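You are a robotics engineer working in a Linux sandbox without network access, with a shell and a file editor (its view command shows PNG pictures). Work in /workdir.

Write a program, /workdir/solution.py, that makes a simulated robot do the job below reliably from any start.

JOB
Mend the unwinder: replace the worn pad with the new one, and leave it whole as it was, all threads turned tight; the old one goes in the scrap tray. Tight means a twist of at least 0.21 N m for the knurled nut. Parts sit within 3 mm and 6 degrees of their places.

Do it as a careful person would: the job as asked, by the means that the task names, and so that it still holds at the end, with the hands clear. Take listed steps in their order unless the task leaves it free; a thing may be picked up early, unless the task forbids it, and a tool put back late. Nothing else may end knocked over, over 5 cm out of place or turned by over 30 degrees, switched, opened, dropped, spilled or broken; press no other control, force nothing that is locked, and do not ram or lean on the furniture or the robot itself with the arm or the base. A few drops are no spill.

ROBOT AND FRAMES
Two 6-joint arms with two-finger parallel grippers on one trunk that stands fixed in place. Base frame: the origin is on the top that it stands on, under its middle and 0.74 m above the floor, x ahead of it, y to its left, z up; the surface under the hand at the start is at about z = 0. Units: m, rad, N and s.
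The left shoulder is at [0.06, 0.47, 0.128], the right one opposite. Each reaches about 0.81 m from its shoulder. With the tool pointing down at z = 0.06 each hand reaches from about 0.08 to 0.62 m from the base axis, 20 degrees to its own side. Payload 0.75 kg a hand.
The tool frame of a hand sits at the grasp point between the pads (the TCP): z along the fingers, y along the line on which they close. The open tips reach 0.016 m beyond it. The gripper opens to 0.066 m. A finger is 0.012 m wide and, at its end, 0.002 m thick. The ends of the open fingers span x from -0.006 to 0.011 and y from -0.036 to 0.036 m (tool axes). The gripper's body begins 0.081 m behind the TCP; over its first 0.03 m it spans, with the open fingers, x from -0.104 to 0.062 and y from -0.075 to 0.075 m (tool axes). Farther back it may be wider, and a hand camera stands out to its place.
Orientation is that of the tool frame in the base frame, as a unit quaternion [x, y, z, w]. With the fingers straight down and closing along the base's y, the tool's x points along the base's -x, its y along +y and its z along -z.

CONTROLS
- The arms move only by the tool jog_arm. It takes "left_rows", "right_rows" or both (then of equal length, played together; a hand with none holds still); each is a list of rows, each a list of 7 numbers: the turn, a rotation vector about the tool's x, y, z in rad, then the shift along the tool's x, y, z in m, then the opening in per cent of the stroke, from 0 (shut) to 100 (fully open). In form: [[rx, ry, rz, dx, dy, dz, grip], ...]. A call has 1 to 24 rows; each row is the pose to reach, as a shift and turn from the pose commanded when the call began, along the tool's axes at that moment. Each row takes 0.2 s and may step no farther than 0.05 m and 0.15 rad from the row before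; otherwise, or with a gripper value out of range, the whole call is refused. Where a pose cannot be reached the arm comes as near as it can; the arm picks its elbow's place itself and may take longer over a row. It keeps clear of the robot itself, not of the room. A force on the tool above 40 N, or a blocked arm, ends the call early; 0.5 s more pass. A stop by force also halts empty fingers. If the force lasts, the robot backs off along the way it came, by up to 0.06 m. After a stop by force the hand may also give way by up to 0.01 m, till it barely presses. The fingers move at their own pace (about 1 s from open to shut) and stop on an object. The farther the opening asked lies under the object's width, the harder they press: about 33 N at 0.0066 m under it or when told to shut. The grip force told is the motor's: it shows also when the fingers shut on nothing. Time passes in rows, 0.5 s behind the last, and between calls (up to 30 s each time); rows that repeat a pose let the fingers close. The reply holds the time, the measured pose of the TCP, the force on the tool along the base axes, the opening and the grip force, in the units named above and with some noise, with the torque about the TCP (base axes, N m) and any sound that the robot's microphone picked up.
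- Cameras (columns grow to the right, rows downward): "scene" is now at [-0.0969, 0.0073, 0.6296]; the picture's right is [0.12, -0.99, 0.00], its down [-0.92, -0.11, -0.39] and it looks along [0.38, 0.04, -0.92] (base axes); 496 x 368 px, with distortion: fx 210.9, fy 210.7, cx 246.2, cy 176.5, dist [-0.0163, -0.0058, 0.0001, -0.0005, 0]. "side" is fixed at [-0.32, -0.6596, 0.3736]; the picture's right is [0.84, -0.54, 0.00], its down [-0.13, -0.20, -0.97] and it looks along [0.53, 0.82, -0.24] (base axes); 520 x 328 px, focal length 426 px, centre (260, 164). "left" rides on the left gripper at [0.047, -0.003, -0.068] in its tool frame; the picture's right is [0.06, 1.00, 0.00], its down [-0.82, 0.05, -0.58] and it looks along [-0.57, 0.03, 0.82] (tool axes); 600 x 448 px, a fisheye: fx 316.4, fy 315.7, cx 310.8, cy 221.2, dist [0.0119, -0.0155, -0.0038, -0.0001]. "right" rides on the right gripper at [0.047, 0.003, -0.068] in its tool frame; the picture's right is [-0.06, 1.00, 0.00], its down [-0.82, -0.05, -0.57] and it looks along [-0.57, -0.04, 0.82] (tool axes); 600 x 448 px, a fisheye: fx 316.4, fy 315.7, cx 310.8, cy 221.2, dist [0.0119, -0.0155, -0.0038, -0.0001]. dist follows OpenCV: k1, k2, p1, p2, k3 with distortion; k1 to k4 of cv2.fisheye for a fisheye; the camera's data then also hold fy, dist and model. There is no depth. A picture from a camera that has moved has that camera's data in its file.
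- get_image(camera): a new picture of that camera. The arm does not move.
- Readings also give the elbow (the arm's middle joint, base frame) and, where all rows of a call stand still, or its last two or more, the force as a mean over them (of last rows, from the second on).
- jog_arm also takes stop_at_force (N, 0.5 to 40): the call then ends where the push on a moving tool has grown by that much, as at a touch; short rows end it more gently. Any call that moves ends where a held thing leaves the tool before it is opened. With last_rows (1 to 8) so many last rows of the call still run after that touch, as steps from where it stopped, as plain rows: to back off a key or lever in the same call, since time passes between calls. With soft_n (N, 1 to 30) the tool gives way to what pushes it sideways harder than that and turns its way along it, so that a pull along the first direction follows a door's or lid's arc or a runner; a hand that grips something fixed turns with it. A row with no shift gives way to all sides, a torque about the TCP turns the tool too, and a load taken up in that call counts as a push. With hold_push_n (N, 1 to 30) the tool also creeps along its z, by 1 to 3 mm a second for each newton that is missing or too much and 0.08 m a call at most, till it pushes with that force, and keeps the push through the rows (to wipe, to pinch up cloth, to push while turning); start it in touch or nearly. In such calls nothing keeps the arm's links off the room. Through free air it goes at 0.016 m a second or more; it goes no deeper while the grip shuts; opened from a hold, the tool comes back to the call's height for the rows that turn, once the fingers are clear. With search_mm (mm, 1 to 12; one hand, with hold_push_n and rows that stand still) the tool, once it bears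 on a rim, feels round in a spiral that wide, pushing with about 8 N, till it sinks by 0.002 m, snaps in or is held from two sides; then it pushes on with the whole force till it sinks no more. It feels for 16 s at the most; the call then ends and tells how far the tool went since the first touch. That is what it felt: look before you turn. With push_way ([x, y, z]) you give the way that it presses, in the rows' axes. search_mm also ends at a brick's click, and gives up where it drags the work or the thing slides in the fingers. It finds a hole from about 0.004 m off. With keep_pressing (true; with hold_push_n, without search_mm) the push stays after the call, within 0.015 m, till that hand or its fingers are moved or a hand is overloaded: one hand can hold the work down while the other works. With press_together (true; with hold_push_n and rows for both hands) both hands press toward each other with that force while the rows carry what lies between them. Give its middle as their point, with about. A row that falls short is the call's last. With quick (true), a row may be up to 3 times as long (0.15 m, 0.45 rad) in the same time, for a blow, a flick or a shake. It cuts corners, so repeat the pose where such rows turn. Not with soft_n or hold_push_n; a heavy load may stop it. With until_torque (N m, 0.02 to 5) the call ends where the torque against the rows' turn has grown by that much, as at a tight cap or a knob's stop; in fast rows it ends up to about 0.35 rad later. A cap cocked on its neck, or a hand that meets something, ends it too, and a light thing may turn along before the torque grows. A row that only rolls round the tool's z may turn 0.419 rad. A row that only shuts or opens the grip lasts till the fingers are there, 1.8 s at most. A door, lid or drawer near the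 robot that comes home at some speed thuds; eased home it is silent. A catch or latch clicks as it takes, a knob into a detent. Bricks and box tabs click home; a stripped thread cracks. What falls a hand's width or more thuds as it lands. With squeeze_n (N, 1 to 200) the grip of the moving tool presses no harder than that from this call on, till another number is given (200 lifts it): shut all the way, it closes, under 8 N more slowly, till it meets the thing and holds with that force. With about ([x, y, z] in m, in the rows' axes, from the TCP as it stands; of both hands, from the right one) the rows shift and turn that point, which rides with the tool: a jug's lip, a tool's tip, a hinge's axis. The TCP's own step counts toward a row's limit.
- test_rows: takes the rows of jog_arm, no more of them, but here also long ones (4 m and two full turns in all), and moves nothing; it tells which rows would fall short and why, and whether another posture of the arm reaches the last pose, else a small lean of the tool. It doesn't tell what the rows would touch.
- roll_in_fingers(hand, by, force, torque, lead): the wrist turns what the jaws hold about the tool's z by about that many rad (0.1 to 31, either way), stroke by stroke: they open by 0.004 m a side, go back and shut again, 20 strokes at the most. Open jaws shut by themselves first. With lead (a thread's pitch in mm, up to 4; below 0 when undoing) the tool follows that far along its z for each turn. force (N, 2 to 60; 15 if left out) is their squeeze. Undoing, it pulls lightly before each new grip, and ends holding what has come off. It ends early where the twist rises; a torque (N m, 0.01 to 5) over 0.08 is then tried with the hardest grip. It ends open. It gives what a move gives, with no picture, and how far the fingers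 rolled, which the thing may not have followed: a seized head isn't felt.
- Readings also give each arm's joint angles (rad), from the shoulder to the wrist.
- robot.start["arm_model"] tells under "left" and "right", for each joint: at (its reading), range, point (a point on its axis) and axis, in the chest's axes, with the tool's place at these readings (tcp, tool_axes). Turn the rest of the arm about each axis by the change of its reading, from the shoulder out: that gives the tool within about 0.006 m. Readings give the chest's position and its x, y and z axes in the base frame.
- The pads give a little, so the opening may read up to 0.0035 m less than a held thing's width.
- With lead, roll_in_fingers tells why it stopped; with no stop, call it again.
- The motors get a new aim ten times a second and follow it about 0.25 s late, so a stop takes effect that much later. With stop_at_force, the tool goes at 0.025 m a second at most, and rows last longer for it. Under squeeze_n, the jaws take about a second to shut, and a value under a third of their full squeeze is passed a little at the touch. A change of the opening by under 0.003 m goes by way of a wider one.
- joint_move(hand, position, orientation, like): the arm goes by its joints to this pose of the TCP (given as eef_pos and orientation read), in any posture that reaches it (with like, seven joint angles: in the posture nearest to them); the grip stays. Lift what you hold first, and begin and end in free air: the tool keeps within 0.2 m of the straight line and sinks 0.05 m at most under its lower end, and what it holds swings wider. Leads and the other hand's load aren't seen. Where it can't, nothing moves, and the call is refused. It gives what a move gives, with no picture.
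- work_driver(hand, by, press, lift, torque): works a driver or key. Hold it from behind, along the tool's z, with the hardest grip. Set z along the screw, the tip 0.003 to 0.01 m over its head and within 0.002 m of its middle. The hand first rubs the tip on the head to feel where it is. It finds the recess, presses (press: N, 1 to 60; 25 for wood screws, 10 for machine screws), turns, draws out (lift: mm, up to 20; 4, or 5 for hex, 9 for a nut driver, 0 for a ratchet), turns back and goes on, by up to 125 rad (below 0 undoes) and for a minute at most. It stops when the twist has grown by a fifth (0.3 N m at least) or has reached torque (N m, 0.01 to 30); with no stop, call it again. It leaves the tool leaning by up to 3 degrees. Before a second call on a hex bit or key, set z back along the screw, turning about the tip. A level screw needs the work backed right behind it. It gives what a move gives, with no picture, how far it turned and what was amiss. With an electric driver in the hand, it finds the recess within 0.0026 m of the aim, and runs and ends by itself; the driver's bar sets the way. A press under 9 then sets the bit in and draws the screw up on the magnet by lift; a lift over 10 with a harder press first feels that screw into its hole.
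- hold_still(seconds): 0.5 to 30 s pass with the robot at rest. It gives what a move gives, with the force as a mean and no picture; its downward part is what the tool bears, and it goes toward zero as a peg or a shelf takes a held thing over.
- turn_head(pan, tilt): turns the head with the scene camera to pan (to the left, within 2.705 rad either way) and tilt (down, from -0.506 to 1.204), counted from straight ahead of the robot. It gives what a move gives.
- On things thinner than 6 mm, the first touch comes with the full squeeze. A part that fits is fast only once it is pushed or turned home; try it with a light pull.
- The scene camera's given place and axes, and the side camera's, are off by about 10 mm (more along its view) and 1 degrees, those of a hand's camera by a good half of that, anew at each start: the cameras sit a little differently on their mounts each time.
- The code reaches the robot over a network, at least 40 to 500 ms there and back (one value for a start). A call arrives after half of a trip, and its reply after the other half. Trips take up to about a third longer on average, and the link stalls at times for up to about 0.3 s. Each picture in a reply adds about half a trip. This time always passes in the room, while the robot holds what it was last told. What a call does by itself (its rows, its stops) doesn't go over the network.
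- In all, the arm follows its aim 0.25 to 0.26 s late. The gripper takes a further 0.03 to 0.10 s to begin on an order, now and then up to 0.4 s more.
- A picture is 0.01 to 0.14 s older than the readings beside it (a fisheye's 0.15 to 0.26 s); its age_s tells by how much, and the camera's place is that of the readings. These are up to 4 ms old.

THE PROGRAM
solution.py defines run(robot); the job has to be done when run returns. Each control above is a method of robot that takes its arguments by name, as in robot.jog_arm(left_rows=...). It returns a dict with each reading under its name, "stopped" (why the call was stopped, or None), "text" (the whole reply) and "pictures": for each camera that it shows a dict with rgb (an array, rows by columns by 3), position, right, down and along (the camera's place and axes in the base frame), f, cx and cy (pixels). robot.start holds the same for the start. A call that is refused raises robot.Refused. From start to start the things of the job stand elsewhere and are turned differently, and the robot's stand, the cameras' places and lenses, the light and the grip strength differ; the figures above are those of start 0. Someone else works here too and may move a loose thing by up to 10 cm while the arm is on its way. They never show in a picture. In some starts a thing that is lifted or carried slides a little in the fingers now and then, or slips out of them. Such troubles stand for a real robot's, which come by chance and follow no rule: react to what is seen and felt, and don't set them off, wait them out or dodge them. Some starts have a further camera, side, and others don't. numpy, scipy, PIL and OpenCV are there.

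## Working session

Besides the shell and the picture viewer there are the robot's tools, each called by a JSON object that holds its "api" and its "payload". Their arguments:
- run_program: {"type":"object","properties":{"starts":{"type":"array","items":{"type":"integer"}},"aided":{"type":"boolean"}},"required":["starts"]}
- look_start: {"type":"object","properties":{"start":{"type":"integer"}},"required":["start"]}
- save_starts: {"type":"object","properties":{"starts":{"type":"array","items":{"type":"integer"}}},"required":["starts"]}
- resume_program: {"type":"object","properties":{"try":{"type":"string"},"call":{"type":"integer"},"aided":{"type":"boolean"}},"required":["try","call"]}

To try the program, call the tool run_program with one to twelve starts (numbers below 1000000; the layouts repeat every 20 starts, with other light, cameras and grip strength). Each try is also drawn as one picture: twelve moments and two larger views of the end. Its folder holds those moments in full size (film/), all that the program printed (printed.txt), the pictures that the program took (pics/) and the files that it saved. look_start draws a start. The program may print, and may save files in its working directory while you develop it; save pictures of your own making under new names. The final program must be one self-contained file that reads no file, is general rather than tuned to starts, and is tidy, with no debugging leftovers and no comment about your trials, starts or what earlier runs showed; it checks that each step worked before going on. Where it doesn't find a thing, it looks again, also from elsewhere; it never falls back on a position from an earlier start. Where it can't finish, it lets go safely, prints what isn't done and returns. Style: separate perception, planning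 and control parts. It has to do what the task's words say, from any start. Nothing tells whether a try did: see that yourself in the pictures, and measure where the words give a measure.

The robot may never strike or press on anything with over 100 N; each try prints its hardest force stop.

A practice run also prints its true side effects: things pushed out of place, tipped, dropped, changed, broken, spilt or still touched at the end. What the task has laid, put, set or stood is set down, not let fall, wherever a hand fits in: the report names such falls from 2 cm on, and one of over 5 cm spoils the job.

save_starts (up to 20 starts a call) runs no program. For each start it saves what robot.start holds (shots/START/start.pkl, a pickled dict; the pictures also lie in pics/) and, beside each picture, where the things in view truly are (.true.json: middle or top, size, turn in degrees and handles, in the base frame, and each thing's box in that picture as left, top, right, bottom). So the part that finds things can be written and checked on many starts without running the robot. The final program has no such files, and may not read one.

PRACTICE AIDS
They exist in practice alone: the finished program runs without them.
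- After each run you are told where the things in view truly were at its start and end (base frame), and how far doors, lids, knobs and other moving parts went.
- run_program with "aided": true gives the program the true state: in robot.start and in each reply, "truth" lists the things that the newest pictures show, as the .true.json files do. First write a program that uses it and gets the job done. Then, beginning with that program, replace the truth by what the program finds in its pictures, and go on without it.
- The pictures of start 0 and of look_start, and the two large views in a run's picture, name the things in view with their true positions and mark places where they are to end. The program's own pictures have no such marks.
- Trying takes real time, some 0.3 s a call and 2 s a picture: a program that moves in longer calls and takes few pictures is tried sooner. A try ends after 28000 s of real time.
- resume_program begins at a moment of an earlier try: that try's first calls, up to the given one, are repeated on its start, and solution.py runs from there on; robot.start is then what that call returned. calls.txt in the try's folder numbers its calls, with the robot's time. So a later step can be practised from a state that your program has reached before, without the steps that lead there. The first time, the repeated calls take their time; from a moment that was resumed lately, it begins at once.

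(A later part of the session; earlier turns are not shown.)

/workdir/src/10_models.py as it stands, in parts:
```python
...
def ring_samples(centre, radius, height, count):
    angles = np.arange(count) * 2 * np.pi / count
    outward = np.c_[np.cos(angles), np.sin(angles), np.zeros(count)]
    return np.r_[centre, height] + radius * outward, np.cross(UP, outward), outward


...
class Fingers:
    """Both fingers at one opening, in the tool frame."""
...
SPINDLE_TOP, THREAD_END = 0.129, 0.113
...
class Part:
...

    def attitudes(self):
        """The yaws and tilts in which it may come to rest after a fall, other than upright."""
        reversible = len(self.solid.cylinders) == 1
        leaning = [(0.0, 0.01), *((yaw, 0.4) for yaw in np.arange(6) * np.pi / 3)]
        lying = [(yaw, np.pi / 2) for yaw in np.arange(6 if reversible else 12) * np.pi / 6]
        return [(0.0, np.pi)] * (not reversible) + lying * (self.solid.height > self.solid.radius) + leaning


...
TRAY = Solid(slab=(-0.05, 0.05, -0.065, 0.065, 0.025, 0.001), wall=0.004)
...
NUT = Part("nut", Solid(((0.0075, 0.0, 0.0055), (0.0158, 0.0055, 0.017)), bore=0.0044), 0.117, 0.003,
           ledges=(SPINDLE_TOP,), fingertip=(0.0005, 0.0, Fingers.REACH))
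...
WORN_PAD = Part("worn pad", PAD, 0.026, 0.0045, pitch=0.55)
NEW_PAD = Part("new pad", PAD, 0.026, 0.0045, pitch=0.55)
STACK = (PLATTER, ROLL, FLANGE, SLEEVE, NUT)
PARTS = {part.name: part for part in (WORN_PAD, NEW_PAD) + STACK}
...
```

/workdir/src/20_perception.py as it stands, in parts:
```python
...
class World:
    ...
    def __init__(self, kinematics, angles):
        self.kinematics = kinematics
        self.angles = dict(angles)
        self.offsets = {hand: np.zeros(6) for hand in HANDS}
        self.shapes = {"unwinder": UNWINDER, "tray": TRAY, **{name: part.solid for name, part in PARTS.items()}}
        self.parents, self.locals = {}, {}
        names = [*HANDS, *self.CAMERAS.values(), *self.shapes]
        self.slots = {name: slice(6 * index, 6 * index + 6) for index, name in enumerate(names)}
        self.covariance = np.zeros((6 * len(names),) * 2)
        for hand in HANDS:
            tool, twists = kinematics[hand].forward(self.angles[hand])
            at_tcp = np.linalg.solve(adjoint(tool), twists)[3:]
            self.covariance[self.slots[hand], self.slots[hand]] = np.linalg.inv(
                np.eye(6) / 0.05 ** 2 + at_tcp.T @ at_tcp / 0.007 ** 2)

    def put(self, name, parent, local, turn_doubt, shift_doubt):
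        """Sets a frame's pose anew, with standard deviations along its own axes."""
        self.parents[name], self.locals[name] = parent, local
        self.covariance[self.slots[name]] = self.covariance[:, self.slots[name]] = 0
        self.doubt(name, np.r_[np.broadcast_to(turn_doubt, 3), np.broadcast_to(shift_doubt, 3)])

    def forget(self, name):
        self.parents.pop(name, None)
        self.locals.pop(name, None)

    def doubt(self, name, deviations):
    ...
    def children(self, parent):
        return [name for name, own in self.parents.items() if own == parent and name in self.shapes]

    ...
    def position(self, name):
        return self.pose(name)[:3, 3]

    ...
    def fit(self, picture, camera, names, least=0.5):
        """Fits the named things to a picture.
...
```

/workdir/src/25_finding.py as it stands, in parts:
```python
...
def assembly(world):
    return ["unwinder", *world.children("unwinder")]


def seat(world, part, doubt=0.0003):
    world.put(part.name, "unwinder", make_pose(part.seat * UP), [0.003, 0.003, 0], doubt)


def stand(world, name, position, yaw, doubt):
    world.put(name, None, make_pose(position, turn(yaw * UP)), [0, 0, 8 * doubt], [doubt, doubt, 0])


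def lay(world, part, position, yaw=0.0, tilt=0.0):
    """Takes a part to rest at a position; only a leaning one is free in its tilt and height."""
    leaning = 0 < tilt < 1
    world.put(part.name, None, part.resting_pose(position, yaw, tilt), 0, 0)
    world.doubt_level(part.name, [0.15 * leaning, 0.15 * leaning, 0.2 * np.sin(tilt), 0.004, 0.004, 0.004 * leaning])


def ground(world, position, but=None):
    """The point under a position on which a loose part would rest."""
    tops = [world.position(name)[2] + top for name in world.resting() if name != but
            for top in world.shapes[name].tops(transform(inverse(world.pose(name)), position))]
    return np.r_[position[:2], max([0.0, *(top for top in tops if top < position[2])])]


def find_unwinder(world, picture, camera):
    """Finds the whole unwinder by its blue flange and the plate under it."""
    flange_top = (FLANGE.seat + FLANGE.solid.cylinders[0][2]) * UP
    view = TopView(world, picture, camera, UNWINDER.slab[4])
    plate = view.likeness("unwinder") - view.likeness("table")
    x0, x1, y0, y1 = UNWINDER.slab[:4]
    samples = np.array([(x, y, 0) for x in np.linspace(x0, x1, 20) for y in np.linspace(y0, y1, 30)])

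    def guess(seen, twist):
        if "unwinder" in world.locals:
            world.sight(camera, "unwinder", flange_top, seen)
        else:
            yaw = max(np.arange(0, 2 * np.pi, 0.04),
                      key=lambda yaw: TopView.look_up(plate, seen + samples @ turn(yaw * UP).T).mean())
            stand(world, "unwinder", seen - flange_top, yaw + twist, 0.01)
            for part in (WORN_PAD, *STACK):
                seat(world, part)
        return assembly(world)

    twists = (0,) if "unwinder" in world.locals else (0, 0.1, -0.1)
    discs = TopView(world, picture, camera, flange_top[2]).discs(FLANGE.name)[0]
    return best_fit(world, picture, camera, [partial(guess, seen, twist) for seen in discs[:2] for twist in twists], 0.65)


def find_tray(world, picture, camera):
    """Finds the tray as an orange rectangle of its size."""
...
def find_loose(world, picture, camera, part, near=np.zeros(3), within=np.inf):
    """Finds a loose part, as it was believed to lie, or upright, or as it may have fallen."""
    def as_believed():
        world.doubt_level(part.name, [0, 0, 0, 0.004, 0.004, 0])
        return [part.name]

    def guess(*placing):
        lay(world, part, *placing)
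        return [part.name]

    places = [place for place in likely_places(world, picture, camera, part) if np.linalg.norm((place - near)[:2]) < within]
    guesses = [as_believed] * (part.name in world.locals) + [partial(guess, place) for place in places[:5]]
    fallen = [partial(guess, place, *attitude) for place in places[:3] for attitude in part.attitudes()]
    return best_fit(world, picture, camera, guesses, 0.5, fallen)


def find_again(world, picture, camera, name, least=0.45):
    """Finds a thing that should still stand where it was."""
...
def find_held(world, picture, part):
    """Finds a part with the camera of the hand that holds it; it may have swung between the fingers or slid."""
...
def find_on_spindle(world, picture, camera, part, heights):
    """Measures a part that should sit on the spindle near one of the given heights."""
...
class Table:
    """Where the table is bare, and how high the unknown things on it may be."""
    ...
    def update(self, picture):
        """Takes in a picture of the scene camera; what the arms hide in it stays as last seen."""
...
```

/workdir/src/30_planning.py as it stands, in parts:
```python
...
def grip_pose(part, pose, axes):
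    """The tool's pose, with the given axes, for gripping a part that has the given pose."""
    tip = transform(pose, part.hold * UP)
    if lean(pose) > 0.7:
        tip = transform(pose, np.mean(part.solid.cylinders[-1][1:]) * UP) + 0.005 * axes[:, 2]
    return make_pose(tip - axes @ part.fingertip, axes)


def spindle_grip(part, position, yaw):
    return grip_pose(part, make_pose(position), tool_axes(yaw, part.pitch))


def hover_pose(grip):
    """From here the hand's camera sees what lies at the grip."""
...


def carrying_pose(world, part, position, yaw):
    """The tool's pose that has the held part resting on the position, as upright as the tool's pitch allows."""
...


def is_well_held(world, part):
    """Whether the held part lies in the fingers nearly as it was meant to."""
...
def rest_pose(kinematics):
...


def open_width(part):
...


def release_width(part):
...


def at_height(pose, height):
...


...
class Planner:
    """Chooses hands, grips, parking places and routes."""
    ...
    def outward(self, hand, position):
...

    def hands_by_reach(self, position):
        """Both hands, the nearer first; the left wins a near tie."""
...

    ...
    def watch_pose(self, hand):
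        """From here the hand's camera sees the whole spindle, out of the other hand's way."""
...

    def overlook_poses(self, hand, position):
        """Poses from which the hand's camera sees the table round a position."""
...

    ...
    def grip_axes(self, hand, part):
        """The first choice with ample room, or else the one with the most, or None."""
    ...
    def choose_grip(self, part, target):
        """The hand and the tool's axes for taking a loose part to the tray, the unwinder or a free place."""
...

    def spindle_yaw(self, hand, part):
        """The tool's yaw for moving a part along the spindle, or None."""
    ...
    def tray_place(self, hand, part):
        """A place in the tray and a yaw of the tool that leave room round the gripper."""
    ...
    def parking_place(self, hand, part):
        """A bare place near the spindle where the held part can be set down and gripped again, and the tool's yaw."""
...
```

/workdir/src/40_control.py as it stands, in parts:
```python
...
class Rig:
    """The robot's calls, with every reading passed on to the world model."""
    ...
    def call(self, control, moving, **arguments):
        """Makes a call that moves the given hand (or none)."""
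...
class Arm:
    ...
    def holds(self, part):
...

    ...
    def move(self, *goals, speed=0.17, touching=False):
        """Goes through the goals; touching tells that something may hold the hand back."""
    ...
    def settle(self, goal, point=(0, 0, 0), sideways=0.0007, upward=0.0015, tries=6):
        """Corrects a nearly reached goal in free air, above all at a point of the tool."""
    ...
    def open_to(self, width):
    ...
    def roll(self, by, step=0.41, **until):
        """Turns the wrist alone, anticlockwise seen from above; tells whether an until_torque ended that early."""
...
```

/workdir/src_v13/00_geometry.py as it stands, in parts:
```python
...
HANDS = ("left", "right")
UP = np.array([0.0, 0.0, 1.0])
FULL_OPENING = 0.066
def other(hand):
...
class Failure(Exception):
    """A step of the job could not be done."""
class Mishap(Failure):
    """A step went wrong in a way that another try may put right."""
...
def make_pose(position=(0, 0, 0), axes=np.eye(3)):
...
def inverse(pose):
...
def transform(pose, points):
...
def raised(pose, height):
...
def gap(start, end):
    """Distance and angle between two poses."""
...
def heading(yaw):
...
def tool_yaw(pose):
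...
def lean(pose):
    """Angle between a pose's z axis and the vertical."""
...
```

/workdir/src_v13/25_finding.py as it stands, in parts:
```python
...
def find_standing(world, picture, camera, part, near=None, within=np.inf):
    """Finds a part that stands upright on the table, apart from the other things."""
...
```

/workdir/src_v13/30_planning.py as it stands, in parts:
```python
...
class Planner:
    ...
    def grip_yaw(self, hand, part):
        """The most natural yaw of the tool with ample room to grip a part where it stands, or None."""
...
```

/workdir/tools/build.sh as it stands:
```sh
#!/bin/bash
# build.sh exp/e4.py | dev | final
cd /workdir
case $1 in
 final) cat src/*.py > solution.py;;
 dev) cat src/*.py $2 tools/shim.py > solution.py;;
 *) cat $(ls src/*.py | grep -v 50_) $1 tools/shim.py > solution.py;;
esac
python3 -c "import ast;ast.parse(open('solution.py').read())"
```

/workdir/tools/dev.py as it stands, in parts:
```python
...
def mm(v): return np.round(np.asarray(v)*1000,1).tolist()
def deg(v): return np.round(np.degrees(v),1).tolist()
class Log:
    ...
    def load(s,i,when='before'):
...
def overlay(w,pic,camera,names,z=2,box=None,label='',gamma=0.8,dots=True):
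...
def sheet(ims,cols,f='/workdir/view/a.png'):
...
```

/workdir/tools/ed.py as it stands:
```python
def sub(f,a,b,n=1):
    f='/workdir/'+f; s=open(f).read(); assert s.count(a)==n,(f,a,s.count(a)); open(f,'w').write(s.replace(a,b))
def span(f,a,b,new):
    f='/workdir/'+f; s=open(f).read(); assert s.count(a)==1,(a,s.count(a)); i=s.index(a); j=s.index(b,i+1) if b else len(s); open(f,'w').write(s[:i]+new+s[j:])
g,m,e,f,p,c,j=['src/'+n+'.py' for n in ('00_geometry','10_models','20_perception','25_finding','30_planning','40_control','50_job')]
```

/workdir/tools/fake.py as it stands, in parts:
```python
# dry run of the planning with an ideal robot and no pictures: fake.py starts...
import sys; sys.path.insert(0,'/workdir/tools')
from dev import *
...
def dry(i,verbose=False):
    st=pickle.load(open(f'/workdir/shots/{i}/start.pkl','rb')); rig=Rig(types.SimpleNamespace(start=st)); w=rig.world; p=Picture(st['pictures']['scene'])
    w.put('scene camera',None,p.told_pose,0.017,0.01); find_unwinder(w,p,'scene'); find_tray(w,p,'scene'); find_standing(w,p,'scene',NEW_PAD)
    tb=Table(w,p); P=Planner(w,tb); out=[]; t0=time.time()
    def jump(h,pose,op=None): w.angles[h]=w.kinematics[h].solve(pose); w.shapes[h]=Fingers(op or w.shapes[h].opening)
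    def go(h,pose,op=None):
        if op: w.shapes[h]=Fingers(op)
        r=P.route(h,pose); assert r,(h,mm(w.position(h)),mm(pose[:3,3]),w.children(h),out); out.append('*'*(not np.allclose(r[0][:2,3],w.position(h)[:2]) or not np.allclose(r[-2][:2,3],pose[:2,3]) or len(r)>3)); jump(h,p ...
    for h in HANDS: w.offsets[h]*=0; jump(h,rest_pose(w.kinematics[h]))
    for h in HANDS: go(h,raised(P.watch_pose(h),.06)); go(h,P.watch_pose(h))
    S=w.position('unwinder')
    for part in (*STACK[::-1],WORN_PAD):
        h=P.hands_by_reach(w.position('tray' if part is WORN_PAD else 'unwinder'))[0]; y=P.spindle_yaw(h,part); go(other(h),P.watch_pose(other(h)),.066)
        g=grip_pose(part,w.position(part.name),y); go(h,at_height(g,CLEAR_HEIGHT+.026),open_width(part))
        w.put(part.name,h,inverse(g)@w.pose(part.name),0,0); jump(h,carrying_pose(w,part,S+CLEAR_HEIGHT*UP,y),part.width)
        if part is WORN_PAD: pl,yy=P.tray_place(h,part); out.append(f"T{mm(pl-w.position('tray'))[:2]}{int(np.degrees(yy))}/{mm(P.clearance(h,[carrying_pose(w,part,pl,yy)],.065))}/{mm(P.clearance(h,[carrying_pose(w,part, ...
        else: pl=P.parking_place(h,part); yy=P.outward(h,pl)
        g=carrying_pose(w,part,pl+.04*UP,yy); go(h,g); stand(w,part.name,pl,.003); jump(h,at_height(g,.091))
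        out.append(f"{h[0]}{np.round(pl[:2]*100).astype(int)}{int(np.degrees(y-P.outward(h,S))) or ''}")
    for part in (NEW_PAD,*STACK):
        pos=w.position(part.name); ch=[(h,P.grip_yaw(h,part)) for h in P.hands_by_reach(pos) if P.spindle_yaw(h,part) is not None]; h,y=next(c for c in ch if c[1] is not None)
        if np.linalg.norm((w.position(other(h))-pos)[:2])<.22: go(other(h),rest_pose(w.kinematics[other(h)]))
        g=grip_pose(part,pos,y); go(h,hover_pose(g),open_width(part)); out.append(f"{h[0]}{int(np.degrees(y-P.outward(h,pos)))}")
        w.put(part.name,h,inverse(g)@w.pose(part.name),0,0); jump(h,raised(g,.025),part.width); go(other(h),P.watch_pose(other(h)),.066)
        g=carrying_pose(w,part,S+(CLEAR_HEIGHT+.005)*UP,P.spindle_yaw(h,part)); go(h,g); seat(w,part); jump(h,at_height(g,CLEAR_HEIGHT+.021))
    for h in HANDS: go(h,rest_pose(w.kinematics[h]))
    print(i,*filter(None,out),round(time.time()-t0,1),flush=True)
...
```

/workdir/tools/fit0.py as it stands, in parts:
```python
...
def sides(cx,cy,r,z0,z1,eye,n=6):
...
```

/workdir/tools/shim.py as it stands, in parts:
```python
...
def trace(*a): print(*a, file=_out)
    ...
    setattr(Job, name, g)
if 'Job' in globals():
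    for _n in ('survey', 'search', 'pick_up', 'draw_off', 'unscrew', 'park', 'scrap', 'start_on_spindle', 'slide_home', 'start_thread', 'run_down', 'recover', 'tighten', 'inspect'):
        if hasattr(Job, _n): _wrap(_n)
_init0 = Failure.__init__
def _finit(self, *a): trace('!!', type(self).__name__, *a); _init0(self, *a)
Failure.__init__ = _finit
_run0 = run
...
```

```bash
cd /workdir; cat > src/50_job.py <<'E'


# =============================================================== the job

THREAD_PITCH = 0.00125
STROKE = 5.4  # of the wrist, when it turns the nut
TIGHT, AIMED_TWIST = 0.21, 0.35
CLEAR_HEIGHT = SPINDLE_TOP + 0.018  # for fingertips and loads that pass over the spindle


class Job:
    """The steps of the repair; each checks its own result."""

    def __init__(self, robot):
        self.rig = Rig(robot)
        self.world, self.arms = self.rig.world, self.rig.arms
        self.plan = None

    # ---- looking

    def scene_picture(self, pan=None):
        """Takes a picture with the scene camera, after turning the head if a pan is given."""
        if pan is not None:
            self.rig.call("turn_head", None, pan=pan, tilt=1.15)
        picture = self.rig.picture("scene")
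        if pan is not None:
            self.world.put("scene camera", None, picture.told_pose, 0.017, 0.01)
        return picture

    def look(self, hand):
        """Takes a picture with a hand's camera and brings the hand's pose in line with the unwinder."""
        picture = self.rig.picture(hand)
        self.world.fit(picture, hand, assembly(self.world), 0.6)
        return picture

    def survey(self):
        """Calibrates the hands' cameras and finds the unwinder, the tray, the new pad and the free table."""
        for hand, arm in self.arms.items():
            arm.move(rest_pose(arm.kinematics))
            for width in (0.02, FULL_OPENING):
                arm.open_to(width)
                self.world.fit(self.rig.picture(hand), hand, [hand])
        for pan in (0.0, 0.15, -0.15, 0.4, -0.4):
            picture = self.scene_picture(pan)
            if find_unwinder(self.world, picture, "scene"):
                break
        else:
            raise Mishap("the unwinder was not found")
        find_tray(self.world, picture, "scene")
        find_loose(self.world, picture, "scene", NEW_PAD)
        self.plan = Planner(self.world, Table(self.world, picture))
        for hand in HANDS:
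            for height in (0.06, 0.1, 0.03):
                self.travel(hand, raised(self.plan.watch_pose(hand), height))
                if find_unwinder(self.world, self.rig.picture(hand), hand):
                    break
            else:
                raise Mishap(f"the {hand} hand's camera does not find the unwinder")
            self.watch(hand)
            self.look(hand)
        self.plan.table = Table(self.world, picture)
        self.plan.table.update(self.scene_picture())
        for name in ("tray", NEW_PAD.name):
            if name not in self.world.locals:
                self.search(name, self.world.position("unwinder"))

    def search(self, name, near):
        """Finds the tray or a loose part, looking from more and more sides."""
        def found(camera, within):
            picture = self.rig.picture(camera)
            if name == "tray":
                return find_tray(self.world, picture, camera)
            return find_loose(self.world, picture, camera, PARTS[name], near, within)

        self.world.forget(name)
        idle = [hand for hand in self.plan.hands_by_reach(near) if not self.world.children(hand)]
        for hands, within in ((idle[:1], 0.16), (idle, 0.7)):
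            for hand in hands:
                for pose in self.plan.overlook_poses(hand, near)[:3]:
                    self.make_way(hand, near)
                    self.travel(hand, pose)
                    if found(hand, within):
                        return
            self.withdraw(idle)
            if found("scene", within):
                return
        raise Failure(f"the {name} was not found")

    def follow(self, part):
        """Checks that the part is still held and finds it anew, at the spindle with both hands' cameras."""
        hand = self.holder(part)
        if not self.arms[hand].holds(part):
            raise Mishap(f"the {part.name} has left the fingers")
        at_spindle = self.off_axis(part) < 0.03
        found = find_held(self.world, self.look(hand) if at_spindle else self.rig.picture(hand), part)
        if at_spindle:
            found |= self.world.fit(self.look(other(hand)), other(hand), [part.name], 0.5) >= 0.5
        if not found:
            raise Mishap(f"the {part.name} is not seen in the fingers")

    def holder(self, part):
        """The hand that has the part, "unwinder", None if it lies loose, or "lost"."""
        return self.world.parents.get(part.name, "lost")

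    def height_of(self, part):
        return self.world.position(part.name)[2]

    def off_axis(self, part):
        return np.linalg.norm((self.world.position(part.name) - self.world.position("unwinder"))[:2])

    def is_seated(self, part, camera):
        found = find_on_spindle(self.world, self.look(camera), camera, part, [part.seat])
        return found and abs(self.height_of(part) - part.seat) < 0.002 and lean(self.world.pose(part.name)) < 0.07

    def is_parked(self, part):
        return self.height_of(part) < 0.002 and lean(self.world.pose(part.name)) < 0.12

    def is_in_tray(self, part):
        local = transform(inverse(self.world.pose("tray")), self.world.position(part.name))
        return np.all(np.abs(local[:2]) < np.array(TRAY.slab[1:4:2]) - part.solid.radius + 0.004)

    # ---- moving

    def travel(self, hand, goal):
        route = self.plan.route(hand, goal)
        if route is None:
            raise Mishap(f"the {hand} hand has no clear way to {np.round(goal[:3, 3], 3)}")
        self.arms[hand].move(*route)

    def watch(self, hand):
        pose = self.plan.watch_pose(hand)
        if gap(self.arms[hand].pose, pose)[0] > 0.02:
            if self.arms[hand].opening < 0.06:
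                self.arms[hand].open_to(FULL_OPENING)
            self.travel(hand, pose)

    def make_way(self, hand, position):
        """Takes the other hand away from a place where this one is to work."""
        if np.linalg.norm((self.arms[other(hand)].pose[:3, 3] - position)[:2]) < 0.22:
            self.withdraw([other(hand)])

    def withdraw(self, hands=HANDS):
        for hand in hands:
            rest = rest_pose(self.arms[hand].kinematics)
            if gap(self.arms[hand].pose, rest)[0] > 0.03:
                self.travel(hand, rest)

    def rise(self, hand, height):
        """Lifts the fingertips straight up to a height, and unwinds the wrist."""
        arm = self.arms[hand]
        if arm.pose[2, 3] - Fingers.REACH < height - 0.004:
            arm.move(at_height(arm.pose, height + Fingers.REACH), speed=0.06)
        if abs(arm.twist) > 1.8 and lean(arm.pose) > 3.0:
            arm.roll(-arm.twist)

    def on_axis(self, part, height, yaw, offset=(0, 0, 0)):
        return carrying_pose(self.world, part, self.world.position("unwinder") + offset + height * UP, yaw)

    # ---- gripping

    def reach_round(self, hand, part, axes, find):
        """Brings the open fingers down round a part from just above it; find looks for it anew."""
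        def grip():
            return grip_pose(part, self.world.pose(part.name), axes)

        arm = self.arms[hand]
        top = self.height_of(part) + part.solid.depth(np.pi - lean(self.world.pose(part.name)))
        above = top + 0.008 - transform(grip(), part.fingertip)[2]
        arm.move(raised(grip(), above + 0.006), speed=0.07)
        find()
        arm.settle(raised(grip(), above), part.fingertip, 0.0012, 0.003, tries=3)
        arm.move(raised(grip(), 0.002), speed=0.03)
        find()
        arm.settle(grip(), part.fingertip, 0.001)

    def close_on(self, hand, part):
        arm = self.arms[hand]
        arm.open_to(part.width - 0.010)  # far enough for the full squeeze
        if not -0.0045 < arm.opening - part.width < 0.0015:
            raise Mishap(f"the fingers did not close on the {part.name}")

    def attach(self, hand, part):
        """From here on the part is taken to move with the hand, midway between the fingers."""
        local = inverse(self.world.pose(hand)) @ self.world.pose(part.name)
        local[1, 3] = 0
        self.world.put(part.name, hand, local, [0.02, 0.02, 0], 0.0012)

    def approach(self, part, target):
        """Brings an open hand over a loose part, following it if it has moved; gives the hand and its axes."""
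        for _ in range(4):
            believed = self.world.pose(part.name)
            hand, axes = self.plan.choose_grip(part, target)
            self.make_way(hand, believed[:3, 3])
            self.arms[hand].open_to(open_width(part))
            self.travel(hand, hover_pose(grip_pose(part, believed, axes)))
            if not find_loose(self.world, self.rig.picture(hand), hand, part, believed[:3, 3], 0.12):
                break
            seen = self.world.pose(part.name)
            if gap(believed, seen)[0] < 0.02 and believed[:3, 2] @ seen[:3, 2] > 0.98:
                better = self.plan.grip_axes(hand, part)
                return hand, axes if better is None else better
        raise Mishap(f"the {part.name} is not where it was")

    def pick_up(self, part, target):
        """Lifts a loose part with a hand that can take it to the target."""
        def find():
            if not find_again(self.world, self.rig.picture(hand), hand, part.name):
                raise Mishap(f"the {part.name} is no longer under the hand")

        hand, axes = self.approach(part, target)
        self.reach_round(hand, part, axes, find)
        self.close_on(hand, part)
        self.attach(hand, part)
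        self.arms[hand].move(raised(self.arms[hand].pose, 0.025), speed=0.04)
        self.follow(part)

    def reach_for_top(self, part, target):
        """Puts the hand that is nearer to the target round the topmost part on the spindle, and gives that hand."""
        hand = self.plan.hands_by_reach(self.world.position(target))[0]
        yaw = self.plan.spindle_yaw(hand, part)
        if yaw is None:
            raise Failure(f"the {hand} hand cannot reach the spindle")
        self.watch(other(hand))
        self.arms[hand].open_to(open_width(part))
        grip = spindle_grip(part, self.world.position(part.name), yaw)
        clear = max(CLEAR_HEIGHT, self.height_of(part) + part.solid.height)
        self.travel(hand, at_height(grip, clear + 0.01 + Fingers.REACH))
        self.look(hand)
        self.reach_round(hand, part, grip[:3, :3], partial(self.look, hand))
        return hand

    def draw_off(self, part, target):
        """Takes the topmost part off the spindle."""
        hand = self.reach_for_top(part, target)
        if part is NUT:
            self.unscrew(hand)
        else:
            self.close_on(hand, part)
            self.attach(hand, part)
        self.lift_clear(part)

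    def lift_clear(self, part):
        arm = self.arms[self.holder(part)]
        for _ in range(3):
            arm.move(self.on_axis(part, CLEAR_HEIGHT, tool_yaw(arm.pose)), speed=0.03, touching=True)
            self.follow(part)
            if self.height_of(part) > SPINDLE_TOP + 0.009:
                return
        raise Mishap(f"the {part.name} does not come clear of the spindle")

    # ---- setting down

    def lower_onto(self, part, position, yaw):
        """Lowers the held part until it bears on what is at the position."""
        arm, goal = self.arms[self.holder(part)], carrying_pose(self.world, part, position, yaw)
        for depth in (0.001, 0.003, 0.005):
            arm.move(raised(goal, -depth), speed=0.02, touching=True)
            if arm.pose[2, 3] < goal[2, 3] + 0.0006 or arm.bears:
                break
        if arm.pose[2, 3] > goal[2, 3] + 0.009:
            raise Mishap(f"the {part.name} cannot be lowered all the way")

    def set_down(self, part, position, yaw):
        """Stands the held part at a position just under it, and lets go."""
        hand = self.holder(part)
        self.arms[hand].move(carrying_pose(self.world, part, position + 0.012 * UP, yaw), speed=0.05)
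        self.lower_onto(part, position, yaw)
        place = transform(self.world.pose(part.name), part.solid.height / 2 * UP) * [1, 1, 0] + position[2] * UP
        self.arms[hand].open_to(release_width(part))
        lay(self.world, part, place)
        self.rise(hand, 0.06)
        if not find_loose(self.world, self.rig.picture(hand), hand, part, place, 0.05):
            raise Mishap(f"the {part.name} is not where it was set down")

    def park(self, part):
        hand = self.holder(part)
        self.plan.table.update(self.scene_picture())
        place, yaw = self.plan.parking_place(hand, part)
        self.travel(hand, carrying_pose(self.world, part, place + 0.04 * UP, yaw))
        self.follow(part)
        self.set_down(part, place, yaw)

    def scrap(self, part):
        def hover(back, height):
            place, yaw = self.plan.tray_place(hand, part)
            self.travel(hand, carrying_pose(self.world, part, place - back * heading(yaw) + height * UP, yaw))
            return self.rig.picture(hand)

        hand = self.holder(part)
        find_tray(self.world, self.scene_picture(), "scene")
        picture = hover(0.04, 0.11)
        if not (find_tray(self.world, picture, hand) or find_again(self.world, picture, hand, "tray", 0.35)):
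            self.withdraw([hand])
            self.search("tray", self.world.position("tray"))
            raise Mishap("the tray is not where it was")
        if not find_again(self.world, hover(0.0, 0.045), hand, "tray", 0.3):
            raise Mishap("the tray is no longer under the hand")
        self.follow(part)
        self.set_down(part, *self.plan.tray_place(hand, part))

    # ---- putting on the spindle

    def pass_ledge(self, part, ledge, yaw):
        """Lowers the held part over a ledge of the spindle; after a miss it aims a little the other way."""
        hand = self.holder(part)
        arm, spindle = self.arms[hand], self.world.position("unwinder")
        offset = -0.0005 * heading(self.plan.outward(hand, spindle))  # a sinking hand strays outward
        for attempt in range(8):
            bore = self.world.locals[part.name][:3, 3]
            if attempt or ledge == part.ledges[0]:
                arm.settle(self.on_axis(part, ledge + 0.005, yaw, offset), bore, 0.0015, 0.002)
                self.follow(part)
                arm.settle(self.on_axis(part, ledge + 0.004, yaw, offset), bore, 0.0006, 0.002)
            arm.move(self.on_axis(part, ledge - 0.006, yaw, offset), speed=0.02, touching=True)
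            self.follow(part)
            if self.height_of(part) < ledge - 0.0022 and self.off_axis(part) < 0.0025:
                return
            miss = (self.world.position(part.name) - self.world.position("unwinder")) * [1, 1, 0]
            offset = 0.7 * offset - 0.0007 * miss / max(np.linalg.norm(miss), 0.002)
            arm.move(self.on_axis(part, ledge + 0.006, yaw, offset), speed=0.03, touching=True)
        raise Mishap(f"the {part.name} does not go on the spindle")

    def start_on_spindle(self, part):
        """Brings the held part over the spindle and down past its ledges."""
        hand = self.holder(part)
        arm, yaw = self.arms[hand], self.plan.spindle_yaw(hand, part)
        self.watch(other(hand))
        self.travel(hand, self.on_axis(part, CLEAR_HEIGHT + 0.005, yaw))
        self.follow(part)
        arm.move(self.on_axis(part, SPINDLE_TOP + 0.01, yaw), speed=0.04)
        if part.ledges[0] < SPINDLE_TOP:
            arm.settle(self.on_axis(part, SPINDLE_TOP + 0.008, yaw), part.fingertip, 0.003, 0.004)
            arm.move(self.on_axis(part, part.ledges[0] + 0.01, yaw), speed=0.04)
        for ledge in part.ledges:
            self.pass_ledge(part, ledge, yaw)

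    def slide_home(self, part):
        """Carries a part down the spindle to its seat and lets go."""
        hand = self.holder(part)
        arm, yaw = self.arms[hand], self.plan.spindle_yaw(hand, part)
        drop = self.height_of(part) - part.seat - 0.006
        for height in np.linspace(self.height_of(part), part.seat + 0.006, int(np.ceil(drop / 0.032 - 0.15)) + 1)[1:]:
            arm.move(self.on_axis(part, height, yaw), speed=0.03, touching=True)
            self.follow(part)
            if self.height_of(part) > height + 0.012:
                raise Mishap(f"the {part.name} sticks on the spindle")
        self.lower_onto(part, self.world.position("unwinder") + part.seat * UP, yaw)
        arm.open_to(release_width(part))
        seat(self.world, part)
        self.rise(hand, CLEAR_HEIGHT + 0.005)
        if not self.is_seated(part, other(hand)):
            raise Mishap(f"the {part.name} does not sit in its place")

    # ---- the nut

    def wind_to(self, hand, twist):
        """Turns the open hand round the nut to a twist of its wrist."""
        def centre(within):
            grip = spindle_grip(NUT, self.world.position(NUT.name), tool_yaw(arm.pose))
            arm.settle(grip, NUT.fingertip, within, 0.002, tries=4)

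        arm = self.arms[hand]
        centre(0.0025)
        arm.roll(twist - arm.twist)
        centre(0.001)

    def release_nut(self, hand, turned):
        """Lets go of the nut and measures its height on the thread."""
        expected = self.height_of(NUT) + THREAD_PITCH * turned / (2 * np.pi)
        self.arms[hand].open_to(release_width(NUT))
        self.world.put(NUT.name, "unwinder", make_pose(max(expected, NUT.seat) * UP), 0.003, [0.0003, 0.0003, 0.001])
        self.world.fit(self.look(other(hand)), other(hand), [NUT.name])

    def comes_along(self, hand):
        """Pulls lightly at what the hand grips, and tells whether it follows."""
        arm = self.arms[hand]
        start = arm.pose
        arm.move(raised(start, 0.008), speed=0.02, touching=True)
        if arm.pose[2, 3] > start[2, 3] + 0.003:
            return True
        arm.move(raised(arm.pose, -0.001), speed=0.02, touching=True)
        return False

    def unscrew(self, hand):
        """Turns the nut off its thread, and ends holding it."""
        arm = self.arms[hand]
        for _ in range(16):
            self.wind_to(hand, -STROKE / 2)
            self.close_on(hand, NUT)
            local = inverse(arm.pose) @ self.world.pose(NUT.name)
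            arm.roll(STROKE)
            if self.height_of(NUT) > SPINDLE_TOP - 0.0075 and self.comes_along(hand):
                self.world.put(NUT.name, hand, local, [0.02, 0.02, 0], 0.0012)
                arm.move(self.on_axis(NUT, SPINDLE_TOP + 0.008, tool_yaw(arm.pose)), speed=0.03, touching=True)
                arm.roll(-arm.twist)
                return
            self.release_nut(hand, STROKE)
        raise Failure("the nut does not come off")

    def start_thread(self, hand):
        """Turns the held nut until its thread takes, and lets go."""
        arm = self.arms[hand]
        for _ in range(4):
            arm.roll(-STROKE / 2 - arm.twist, step=0.2, until_torque=0.2)
            if not self.comes_along(hand):
                self.follow(NUT)
                self.release_nut(hand, 0)
                return
            arm.move(self.on_axis(NUT, SPINDLE_TOP - 0.003, tool_yaw(arm.pose)), speed=0.02, touching=True)
            arm.roll(STROKE / 2 - arm.twist)
            arm.move(self.on_axis(NUT, SPINDLE_TOP - 0.008, tool_yaw(arm.pose)), speed=0.02, touching=True)
        raise Mishap("the nut does not take the thread")

    def run_down(self, hand):
        """Turns the nut down until it meets its seat, slowly over the last turns."""
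        arm, stalls = self.arms[hand], 0
        for _ in range(18):
            height = self.height_of(NUT)
            self.wind_to(hand, STROKE / 2)
            self.close_on(hand, NUT)
            resisted = arm.roll(-STROKE, step=0.12 if height < NUT.seat + 2 * THREAD_PITCH else 0.3, until_torque=0.1)
            self.release_nut(hand, arm.twist - STROKE / 2)
            stalls = stalls + 1 if self.height_of(NUT) > height - 0.0004 else 0
            if (resisted or stalls) and self.height_of(NUT) < NUT.seat + 0.001:
                return
            if stalls == 3:
                break
        raise Mishap("the nut binds above its seat")

    def tighten(self, hand):
        """Turns the nut on in small steps, reading the twist beyond the wrist's own friction."""
        def step(angle):
            arm.roll(-angle)
            return arm.torque

        arm = self.arms[hand]
        self.wind_to(hand, STROKE / 2)
        friction = max(np.mean([step(0.03) for _ in range(4)][1:]), 0.05)
        self.close_on(hand, NUT)
        twists, best = [0.1, 0.1], 0.0
        while best < AIMED_TWIST and arm.twist > -STROKE / 2 and np.sum(np.greater(twists, 0.15)) < 20:
            twists.append(step(0.03 if max(twists[-2:]) > 0.06 else 0.12) - friction)
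            best = max(best, np.mean(twists[-3:]))
        self.release_nut(hand, 0)
        self.rise(hand, CLEAR_HEIGHT + 0.005)
        if best < 1.2 * TIGHT or not self.is_seated(NUT, other(hand)):
            raise Mishap("the nut is not tight on its seat")
        print(f"The nut is tight, at about {best:.2f} N m.")

    # ---- the steps, from wherever their part now is

    def take_off(self, part):
        if self.holder(part) == "unwinder":
            self.draw_off(part, "unwinder")
        elif self.holder(part) is None and not self.is_parked(part):
            self.pick_up(part, "table")
        if self.holder(part) in HANDS:
            self.park(part)
        if not self.is_parked(part):
            raise Mishap(f"the {part.name} does not stand upright on the table")

    def throw_out(self, part):
        if self.holder(part) == "unwinder":
            self.draw_off(part, "tray")
        elif self.holder(part) is None and not self.is_in_tray(part):
            self.pick_up(part, "tray")
        if self.holder(part) in HANDS:
            self.scrap(part)
        if not self.is_in_tray(part):
            raise Mishap(f"the {part.name} is not in the tray")

    def put_on(self, part):
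        if self.holder(part) == "unwinder" and self.height_of(part) > part.seat + 0.002:
            self.draw_off(part, "unwinder")
        elif self.holder(part) is None:
            self.pick_up(part, "unwinder")
        hand = self.holder(part)
        if hand in HANDS and not is_well_held(self.world, part):
            self.park(part)
            raise Mishap(f"the {part.name} lay askew in the fingers")
        if hand in HANDS:
            self.start_on_spindle(part)
            self.start_thread(hand) if part is NUT else self.slide_home(part)
        if part is NUT:
            hand = hand if hand in HANDS else self.reach_for_top(part, "unwinder")
            self.run_down(hand)
            self.tighten(hand)

    def inspect_tray(self, part):
        """Sees that the scrapped part still lies in the tray."""
        if self.holder(part) is None:
            self.withdraw()
            picture, place = self.scene_picture(), self.world.position(part.name)
            if not (find_tray(self.world, picture, "scene") and find_loose(self.world, picture, "scene", part, place, 0.05)):
                self.search("tray", place)
                self.search(part.name, place)
        self.throw_out(part)
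        self.withdraw()

    def recover(self, part, regrip):
        """Frees the hands after a mishap and finds out where the part is."""
        world, holder = self.world, self.holder(part)
        if holder in HANDS and self.arms[holder].holds(part):
            on_spindle = self.off_axis(part) < 0.01
            if not (part is NUT and on_spindle and self.height_of(part) < SPINDLE_TOP - 0.002):  # its thread may hold it
                if on_spindle:
                    self.lift_clear(part)
                if regrip:
                    self.park(part)
                return
        world.forget(part.name)
        near, spindle = world.last_seen[part.name], world.position("unwinder")
        for hand, arm in self.arms.items():
            if arm.opening < min(part.width + 0.008, 0.06):
                arm.open_to(open_width(part))
            self.rise(hand, CLEAR_HEIGHT + 0.005 if np.linalg.norm((arm.pose[:3, 3] - spindle)[:2]) < 0.06 else 0.07)
        if holder is not None and np.linalg.norm((near - spindle)[:2]) < 0.03:
            for hand in HANDS:
                self.watch(hand)
                if find_on_spindle(world, self.look(hand), hand, part, [part.seat, *part.ledges, near[2]]):
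                    return
        self.search(part.name, near)

    def carry_out(self, step, part=None):
        """Does a step, and tries it again after a mishap."""
        for attempt in range(10 if part else 3):
            try:
                if attempt and part:
                    self.recover(part, regrip=attempt % 2 == 0)
                return step(part) if part else step()
            except Mishap as mishap:
                print(f"Trying again: {mishap}.")
        raise Failure("no try at it worked")

    def let_go(self):
        """Leaves the hands empty and clear, as far as that can be done."""
        for hand, arm in self.arms.items():
            with suppress(Exception):
                for part in (PARTS[name] for name in self.world.children(hand)):
                    self.recover(part, regrip=True)
            with suppress(Exception):
                arm.open_to(FULL_OPENING)
                self.rise(hand, CLEAR_HEIGHT + 0.02)
                self.withdraw([hand])


def run(robot):
    job = Job(robot)
    steps = [("find the things", job.survey),
             *((f"take off the {part.name}", job.take_off, part) for part in reversed(STACK)),
             ("put the worn pad in the scrap tray", job.throw_out, WORN_PAD),
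             *((f"put on the {part.name}", job.put_on, part) for part in (NEW_PAD, *STACK)),
             ("check the scrap tray and take the hands away", job.inspect_tray, WORN_PAD)]
    try:
        while steps:
            job.carry_out(*steps[0][1:])
            steps.pop(0)
        print("The unwinder is mended, and the worn pad is in the scrap tray.")
    except Exception as failure:  # whatever it was, the hands must let go safely
        job.let_go()
        print(f"Stopped: {failure}. Not done: {'; '.join(step[0] for step in steps)}.")
E
python3 - <<'E'
import sys; sys.path.insert(0,'/workdir/tools')
from ed import *
sub(e,"        self.parents, self.locals = {}, {}\n","        self.parents, self.locals, self.last_seen = {}, {}, {}\n")
sub(e,"""        self.parents.pop(name, None)
        self.locals.pop(name, None)
""","""        if name in self.locals:
            self.last_seen[name] = self.position(name)
            del self.parents[name], self.locals[name]
""")
sub('tools/shim.py',"'recover', 'tighten', 'inspect')","'recover', 'tighten', 'inspect_tray', 'pass_ledge')")
sub('tools/shim.py',"_init0 = Failure.__init__","""if 'Job' in globals():
    _let0 = Job.let_go
    def _let(self):
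        import traceback; trace(traceback.format_exc()); print(traceback.format_exc()[-600:]); _let0(self)
    Job.let_go = _let
_init0 = Failure.__init__""")
sub('tools/fake.py',"find_standing(w,p,'scene',NEW_PAD)","find_loose(w,p,'scene',NEW_PAD)")
sub('tools/fake.py',"g=grip_pose(part,w.position(part.name),y)","g=spindle_grip(part,w.position(part.name),y)")
sub('tools/fake.py',"else: pl=P.parking_place(h,part); yy=P.outward(h,pl)","else: pl,yy=P.parking_place(h,part)")
sub('tools/fake.py',"stand(w,part.name,pl,.003)","lay(w,part,pl)")
sub('tools/fake.py',"ch=[(h,P.grip_yaw(h,part)) for h in P.hands_by_reach(pos) if P.spindle_yaw(h,part) is not None]; h,y=next(c for c in ch if c[1] is not None)","h,ax=P.choose_grip(part,'unwinder'); y=tool_yaw(ax)")
sub('tools/fake.py',"g=grip_pose(part,pos,y)","g=grip_pose(part,w.pose(part.name),ax)")
E
export OMP_NUM_THREADS=1 OPENBLAS_NUM_THREADS=1; (python3 tools/fake.py 0 2 3 4 5 6 7 8 9 10 > /tmp/a.txt &  python3 tools/fake.py 1 11 12 13 14 15 16 17 18 19 > /tmp/b.txt; wait); cat /tmp/a.txt /tmp/b.txt
```

```text
0 l[29 33] l[ 5 20] l[40 35] l[30 43] l[40 50] T[0.0, 0.0]0/5.5/72.1 r[ 19 -21]14 l-57 l0 l0 l0 l0 l0 1.6
2 l[35 15] l[32 22] l[24 28] l[11 23] l[38 31] T[0.0, 0.0]0/5.5/80.6 r[ 30 -22] l-28 l0 l0 l0 l0 l0 1.4
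3 r[ 26 -22] r[ 12 -23] r[ 36 -27] r[  5 -17] r[ 35 -41] T[8.0, -8.0]-34/0.6/9.2 r[ 22 -34] l-11 r0 r0 r0 r0 r0 1.5
4 l[40 20] l[20 11] l[29 20] l[17 19] l[38 31] T[0.0, 0.0]0/5.5/79.8 r[ 39 -22] l-17 l0 l0 l0 l0 l0 * 2.4
5 l[26 21] l[24 28] l[30 45] l[41 51] l[ 0 17] T[0.0, 0.0]0/5.5/81.0 r[ 29 -22] l-11 l0 l0 * l0 l0 l0 2.7
6 l[38 20] l[31 22] l[23 28] l[37 28] l[44 38] T[0.0, 0.0]0/5.5/81.9 r[ 38 -22] l-11 l0 l0 l0 l0 l0 1.8
7 l[23 23] l[16 26] l[ 5 22] l[25 32] l[30 45] T[0.0, 0.0]0/5.5/16.5 r[ 20 -27] l-11 l0 l0 l0 l0 l0 1.4
8 r[ 11 -22] r[  5 -17] r[ 35 -33] r[ 30 -45] r[ 48 -38] T[8.0, -8.0]-34/0.6/15.2 r[ 22 -33] l-11 r0 * r0 r0 r0 r0 2.0
9 l[30 21] l[26 27] l[34 34] l[13  9] l[48 38] T[0.0, 0.0]0/5.5/81.9 r[ 29 -21] l-34 l0 l0 l0 l0 l0 1.8
10 l[25 21] l[31 17] l[25 32] l[30 44] l[41 50] T[0.0, 0.0]0/5.5/81.0 r[ 28 -22] l-40 l0 * l0 l0 l0 l0 2.1
1 l[24 32] l[29 39] l[ 1 17] l[37 40] l[30 50] T[0.0, 0.0]0/5.5/46.8 r[ 20 -24] l-51 l0 l0 l0 l0 l0 2.0
11 l[28 13] l[23 19] l[26 28] l[30 40] l[ 1 17] T[0.0, 0.0]0/5.5/64.2 r[ 20 -22] l-63 l0 l0 l0 l0 l0 1.4
12 l[30 10] l[10 14] l[30 31] l[ 6 21] l[43 35] T[0.0, 0.0]0/5.5/14.2 r[ 24 -29] l-11 l0 l0 l0 l0 l0 1.4
13 l[30 19] l[17 20] l[24 28] l[35 34] l[30 46] T[0.0, 0.0]0/5.5/81.1 r[ 29 -23] l-11 l0 l0 l0 l0 l0 1.8
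14 l[18 28] l[30 53] l[-4 17] l[10 31] l[-11  31] T[0.0, 0.0]0/5.5/58.3 r[ 18 -22]14 l45 l0 l0 l0 * l0 l0 3.8
15 l[40 19] l[14 11] l[34 28] l[13 20] l[43 39] T[0.0, 0.0]0/5.5/82.7 r[ 37 -22] l-11 l0 l0 l0 l0 l0 3.5
16 l[35 21] l[28 23] l[34 32] l[20 27] l[43 43] T[0.0, 0.0]0/5.5/84.1 r[ 40 -22] l28 l0 l0 l0 l0 l0 1.4
17 l[26 26] l[34 28] l[28 37] l[42 29] l[ 1 17] T[0.0, 0.0]0/5.5/58.4 r[ 18 -22]14 l-11 l0 l0 l0 l0 l0 1.4
18 l[25 22] l[18 22] l[26 33] l[10 20] l[41 37] T[0.0, 0.0]0/5.5/80.5 r[ 30 -21] l40 l0 l0 l0 l0 l0 1.3
19 l[31 11] l[31 19] l[24 26] l[11 25] l[37 32] T[0.0, 0.0]0/5.5/36.4 r[ 25 -26] l-40 l0 l0 l0 l0 l0 1.4
```

```bash
cd /workdir; cat > tools/loosetest.py <<'E'
# loosetest.py runs... : find_loose on every logged picture in which a loose part was fitted
import sys; sys.path.insert(0,'/workdir/tools')
from dev import *
import time
TN={'nut': 'knurled nut', 'sleeve': 'spacer sleeve', 'flange': 'top flange', 'roll': 'sticker roll', 'platter': 'spool platter', 'worn pad': 'worn pad', 'new pad': 'new pad'}
for run in sys.argv[1:]:
    L=Log(run); w=L.w; done=set(); n=0; T=0; worst=0; bad=[]
    for i,f in enumerate(L.fits):
        name=f['names'][0]
        if name not in PARTS or f['after']['state'][2].get(name,1) is not None or (f['pic'],name) in done or f['share']<0.45: continue
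        done.add((f['pic'],name)); L.load(i,'after'); ref=w.position(name)
        if f['camera']!='scene' and w.position(f['camera'])[2]<0.06: continue
        _,pic=L.load(i); lay(w,PARTS[name],ref+[0.002,-0.002,0]); t=time.time()
        ok=find_loose(w,pic,f['camera'],PARTS[name],ref,0.12); dt=time.time()-t; T+=dt; worst=max(worst,dt); n+=1
        P=w.pose(name)
        if not ok or lean(P)>0.12 or np.linalg.norm(P[:3,3]-ref)>0.003: bad.append(f"f{i} {name} {f['camera']} was {f['share']:.2f} ok {ok} lean {deg(lean(P))} off {mm(P[:3,3]-ref)}")
    print(run,n,f'{T:.1f}s worst {worst:.1f}',*bad,sep='\n   ' if bad else ' ',flush=True)
E
export OMP_NUM_THREADS=1 OPENBLAS_NUM_THREADS=1; (python3 tools/loosetest.py 013_start{10,11,12,13,16,17} > /tmp/a.txt &  python3 tools/loosetest.py 013_start{19,20,35,5,7,8} > /tmp/b.txt; wait); cat /tmp/a.txt /tmp/b.txt
```

```text
013_start10 15 6.9s worst 1.2
013_start11 19 8.5s worst 1.5
013_start12 15 6.7s worst 1.0
013_start13
   15
   8.2s worst 1.4
   f84 sleeve left was 0.75 ok True lean 16.9 off [-0.8, -4.8, 0.6]
   f500 sleeve left was 0.73 ok True lean 15.7 off [-0.5, -4.4, 0.6]
013_start16 8 4.5s worst 1.2
013_start17 15 7.1s worst 1.3
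013_start19 17 7.9s worst 2.1
013_start20
   18
   6.6s worst 1.2
   f206 platter left was 0.98 ok True lean 0.0 off [-1.5, -3.4, 0.0]
013_start35
   15
   8.6s worst 1.8
   f62 sleeve left was 0.75 ok True lean 18.9 off [-1.7, -3.7, -0.1]
013_start5 15 7.1s worst 1.5
013_start7 15 6.8s worst 1.2
013_start8 7 3.5s worst 0.9
```

```bash
cd /workdir; cat > /tmp/v.py <<'E'
import sys; sys.path.insert(0,'/workdir/tools')
from dev import *
ims=[]
for run,i in (('013_start13',84),('013_start35',62),('013_start20',206)):
    L=Log(run); w=L.w; f,pic=L.load(i,'after'); name=f['names'][0]; ref=w.position(name)
    ims.append(overlay(w,pic,f['camera'],[name],2.5 if name=='sleeve' else 1,(400,300),'old'))
    L.load(i); lay(w,PARTS[name],ref+[0.002,-0.002,0]); find_loose(w,pic,f['camera'],PARTS[name],ref,0.12)
    ims.append(overlay(w,pic,f['camera'],[name],2.5 if name=='sleeve' else 1,(400,300),f"new {w.fit(pic,f['camera'],[name],0.99):.2f}"))
sheet(ims,2)
E
python3 /tmp/v.py
```

```text
(no output)
```

View /workdir/view/a.png

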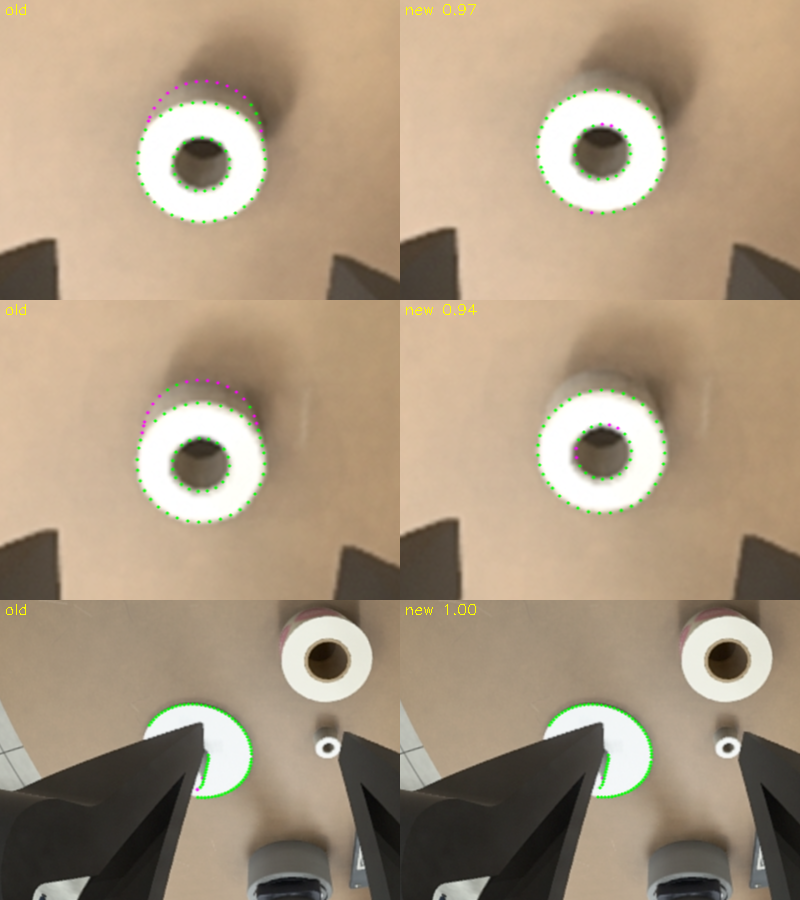

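```bash
cd /workdir; python3 - <<'E'
import sys; sys.path.insert(0,'/workdir/tools')
from ed import *
sub(m,"    def attitudes(self):","    def attitudes(self, propped):")
sub(m,"lying * (self.solid.height > self.solid.radius) + leaning","lying * (self.solid.height > self.solid.radius) + leaning * propped")
sub(f,"def find_unwinder(","""def is_uneven(world, part, place):
    \"\"\"Whether a step or another thing at the place could prop the part up aslant.\"\"\"
    rim = ring_samples(place[:2], part.solid.radius + 0.004, place[2] + 0.045, 16)[0]
    return any(abs(ground(world, point, part.name)[2] - place[2]) > 0.001 for point in rim)


def find_unwinder(""")
sub(f,"for attitude in part.attitudes()]","for attitude in part.attitudes(is_uneven(world, part, place))]")
E
export OMP_NUM_THREADS=1 OPENBLAS_NUM_THREADS=1; (python3 tools/loosetest.py 013_start{10,11,12,13,16,17} > /tmp/a.txt &  python3 tools/loosetest.py 013_start{19,20,35,5,7,8} > /tmp/b.txt; wait); cat /tmp/a.txt /tmp/b.txt; tools/build.sh dev
```

```text
013_start10 15 6.6s worst 0.6
013_start11 19 8.0s worst 0.6
013_start12 15 6.1s worst 0.6
013_start13 15 9.2s worst 2.2
013_start16 8 3.9s worst 0.6
013_start17 15 6.7s worst 0.7
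013_start19 17 8.5s worst 1.7
013_start20
   18
   6.5s worst 0.6
   f206 platter left was 0.98 ok True lean 0.0 off [-1.5, -3.4, 0.0]
013_start35 15 9.1s worst 2.5
013_start5 15 7.1s worst 0.9
013_start7 15 6.8s worst 0.7
013_start8 7 3.0s worst 0.6
```

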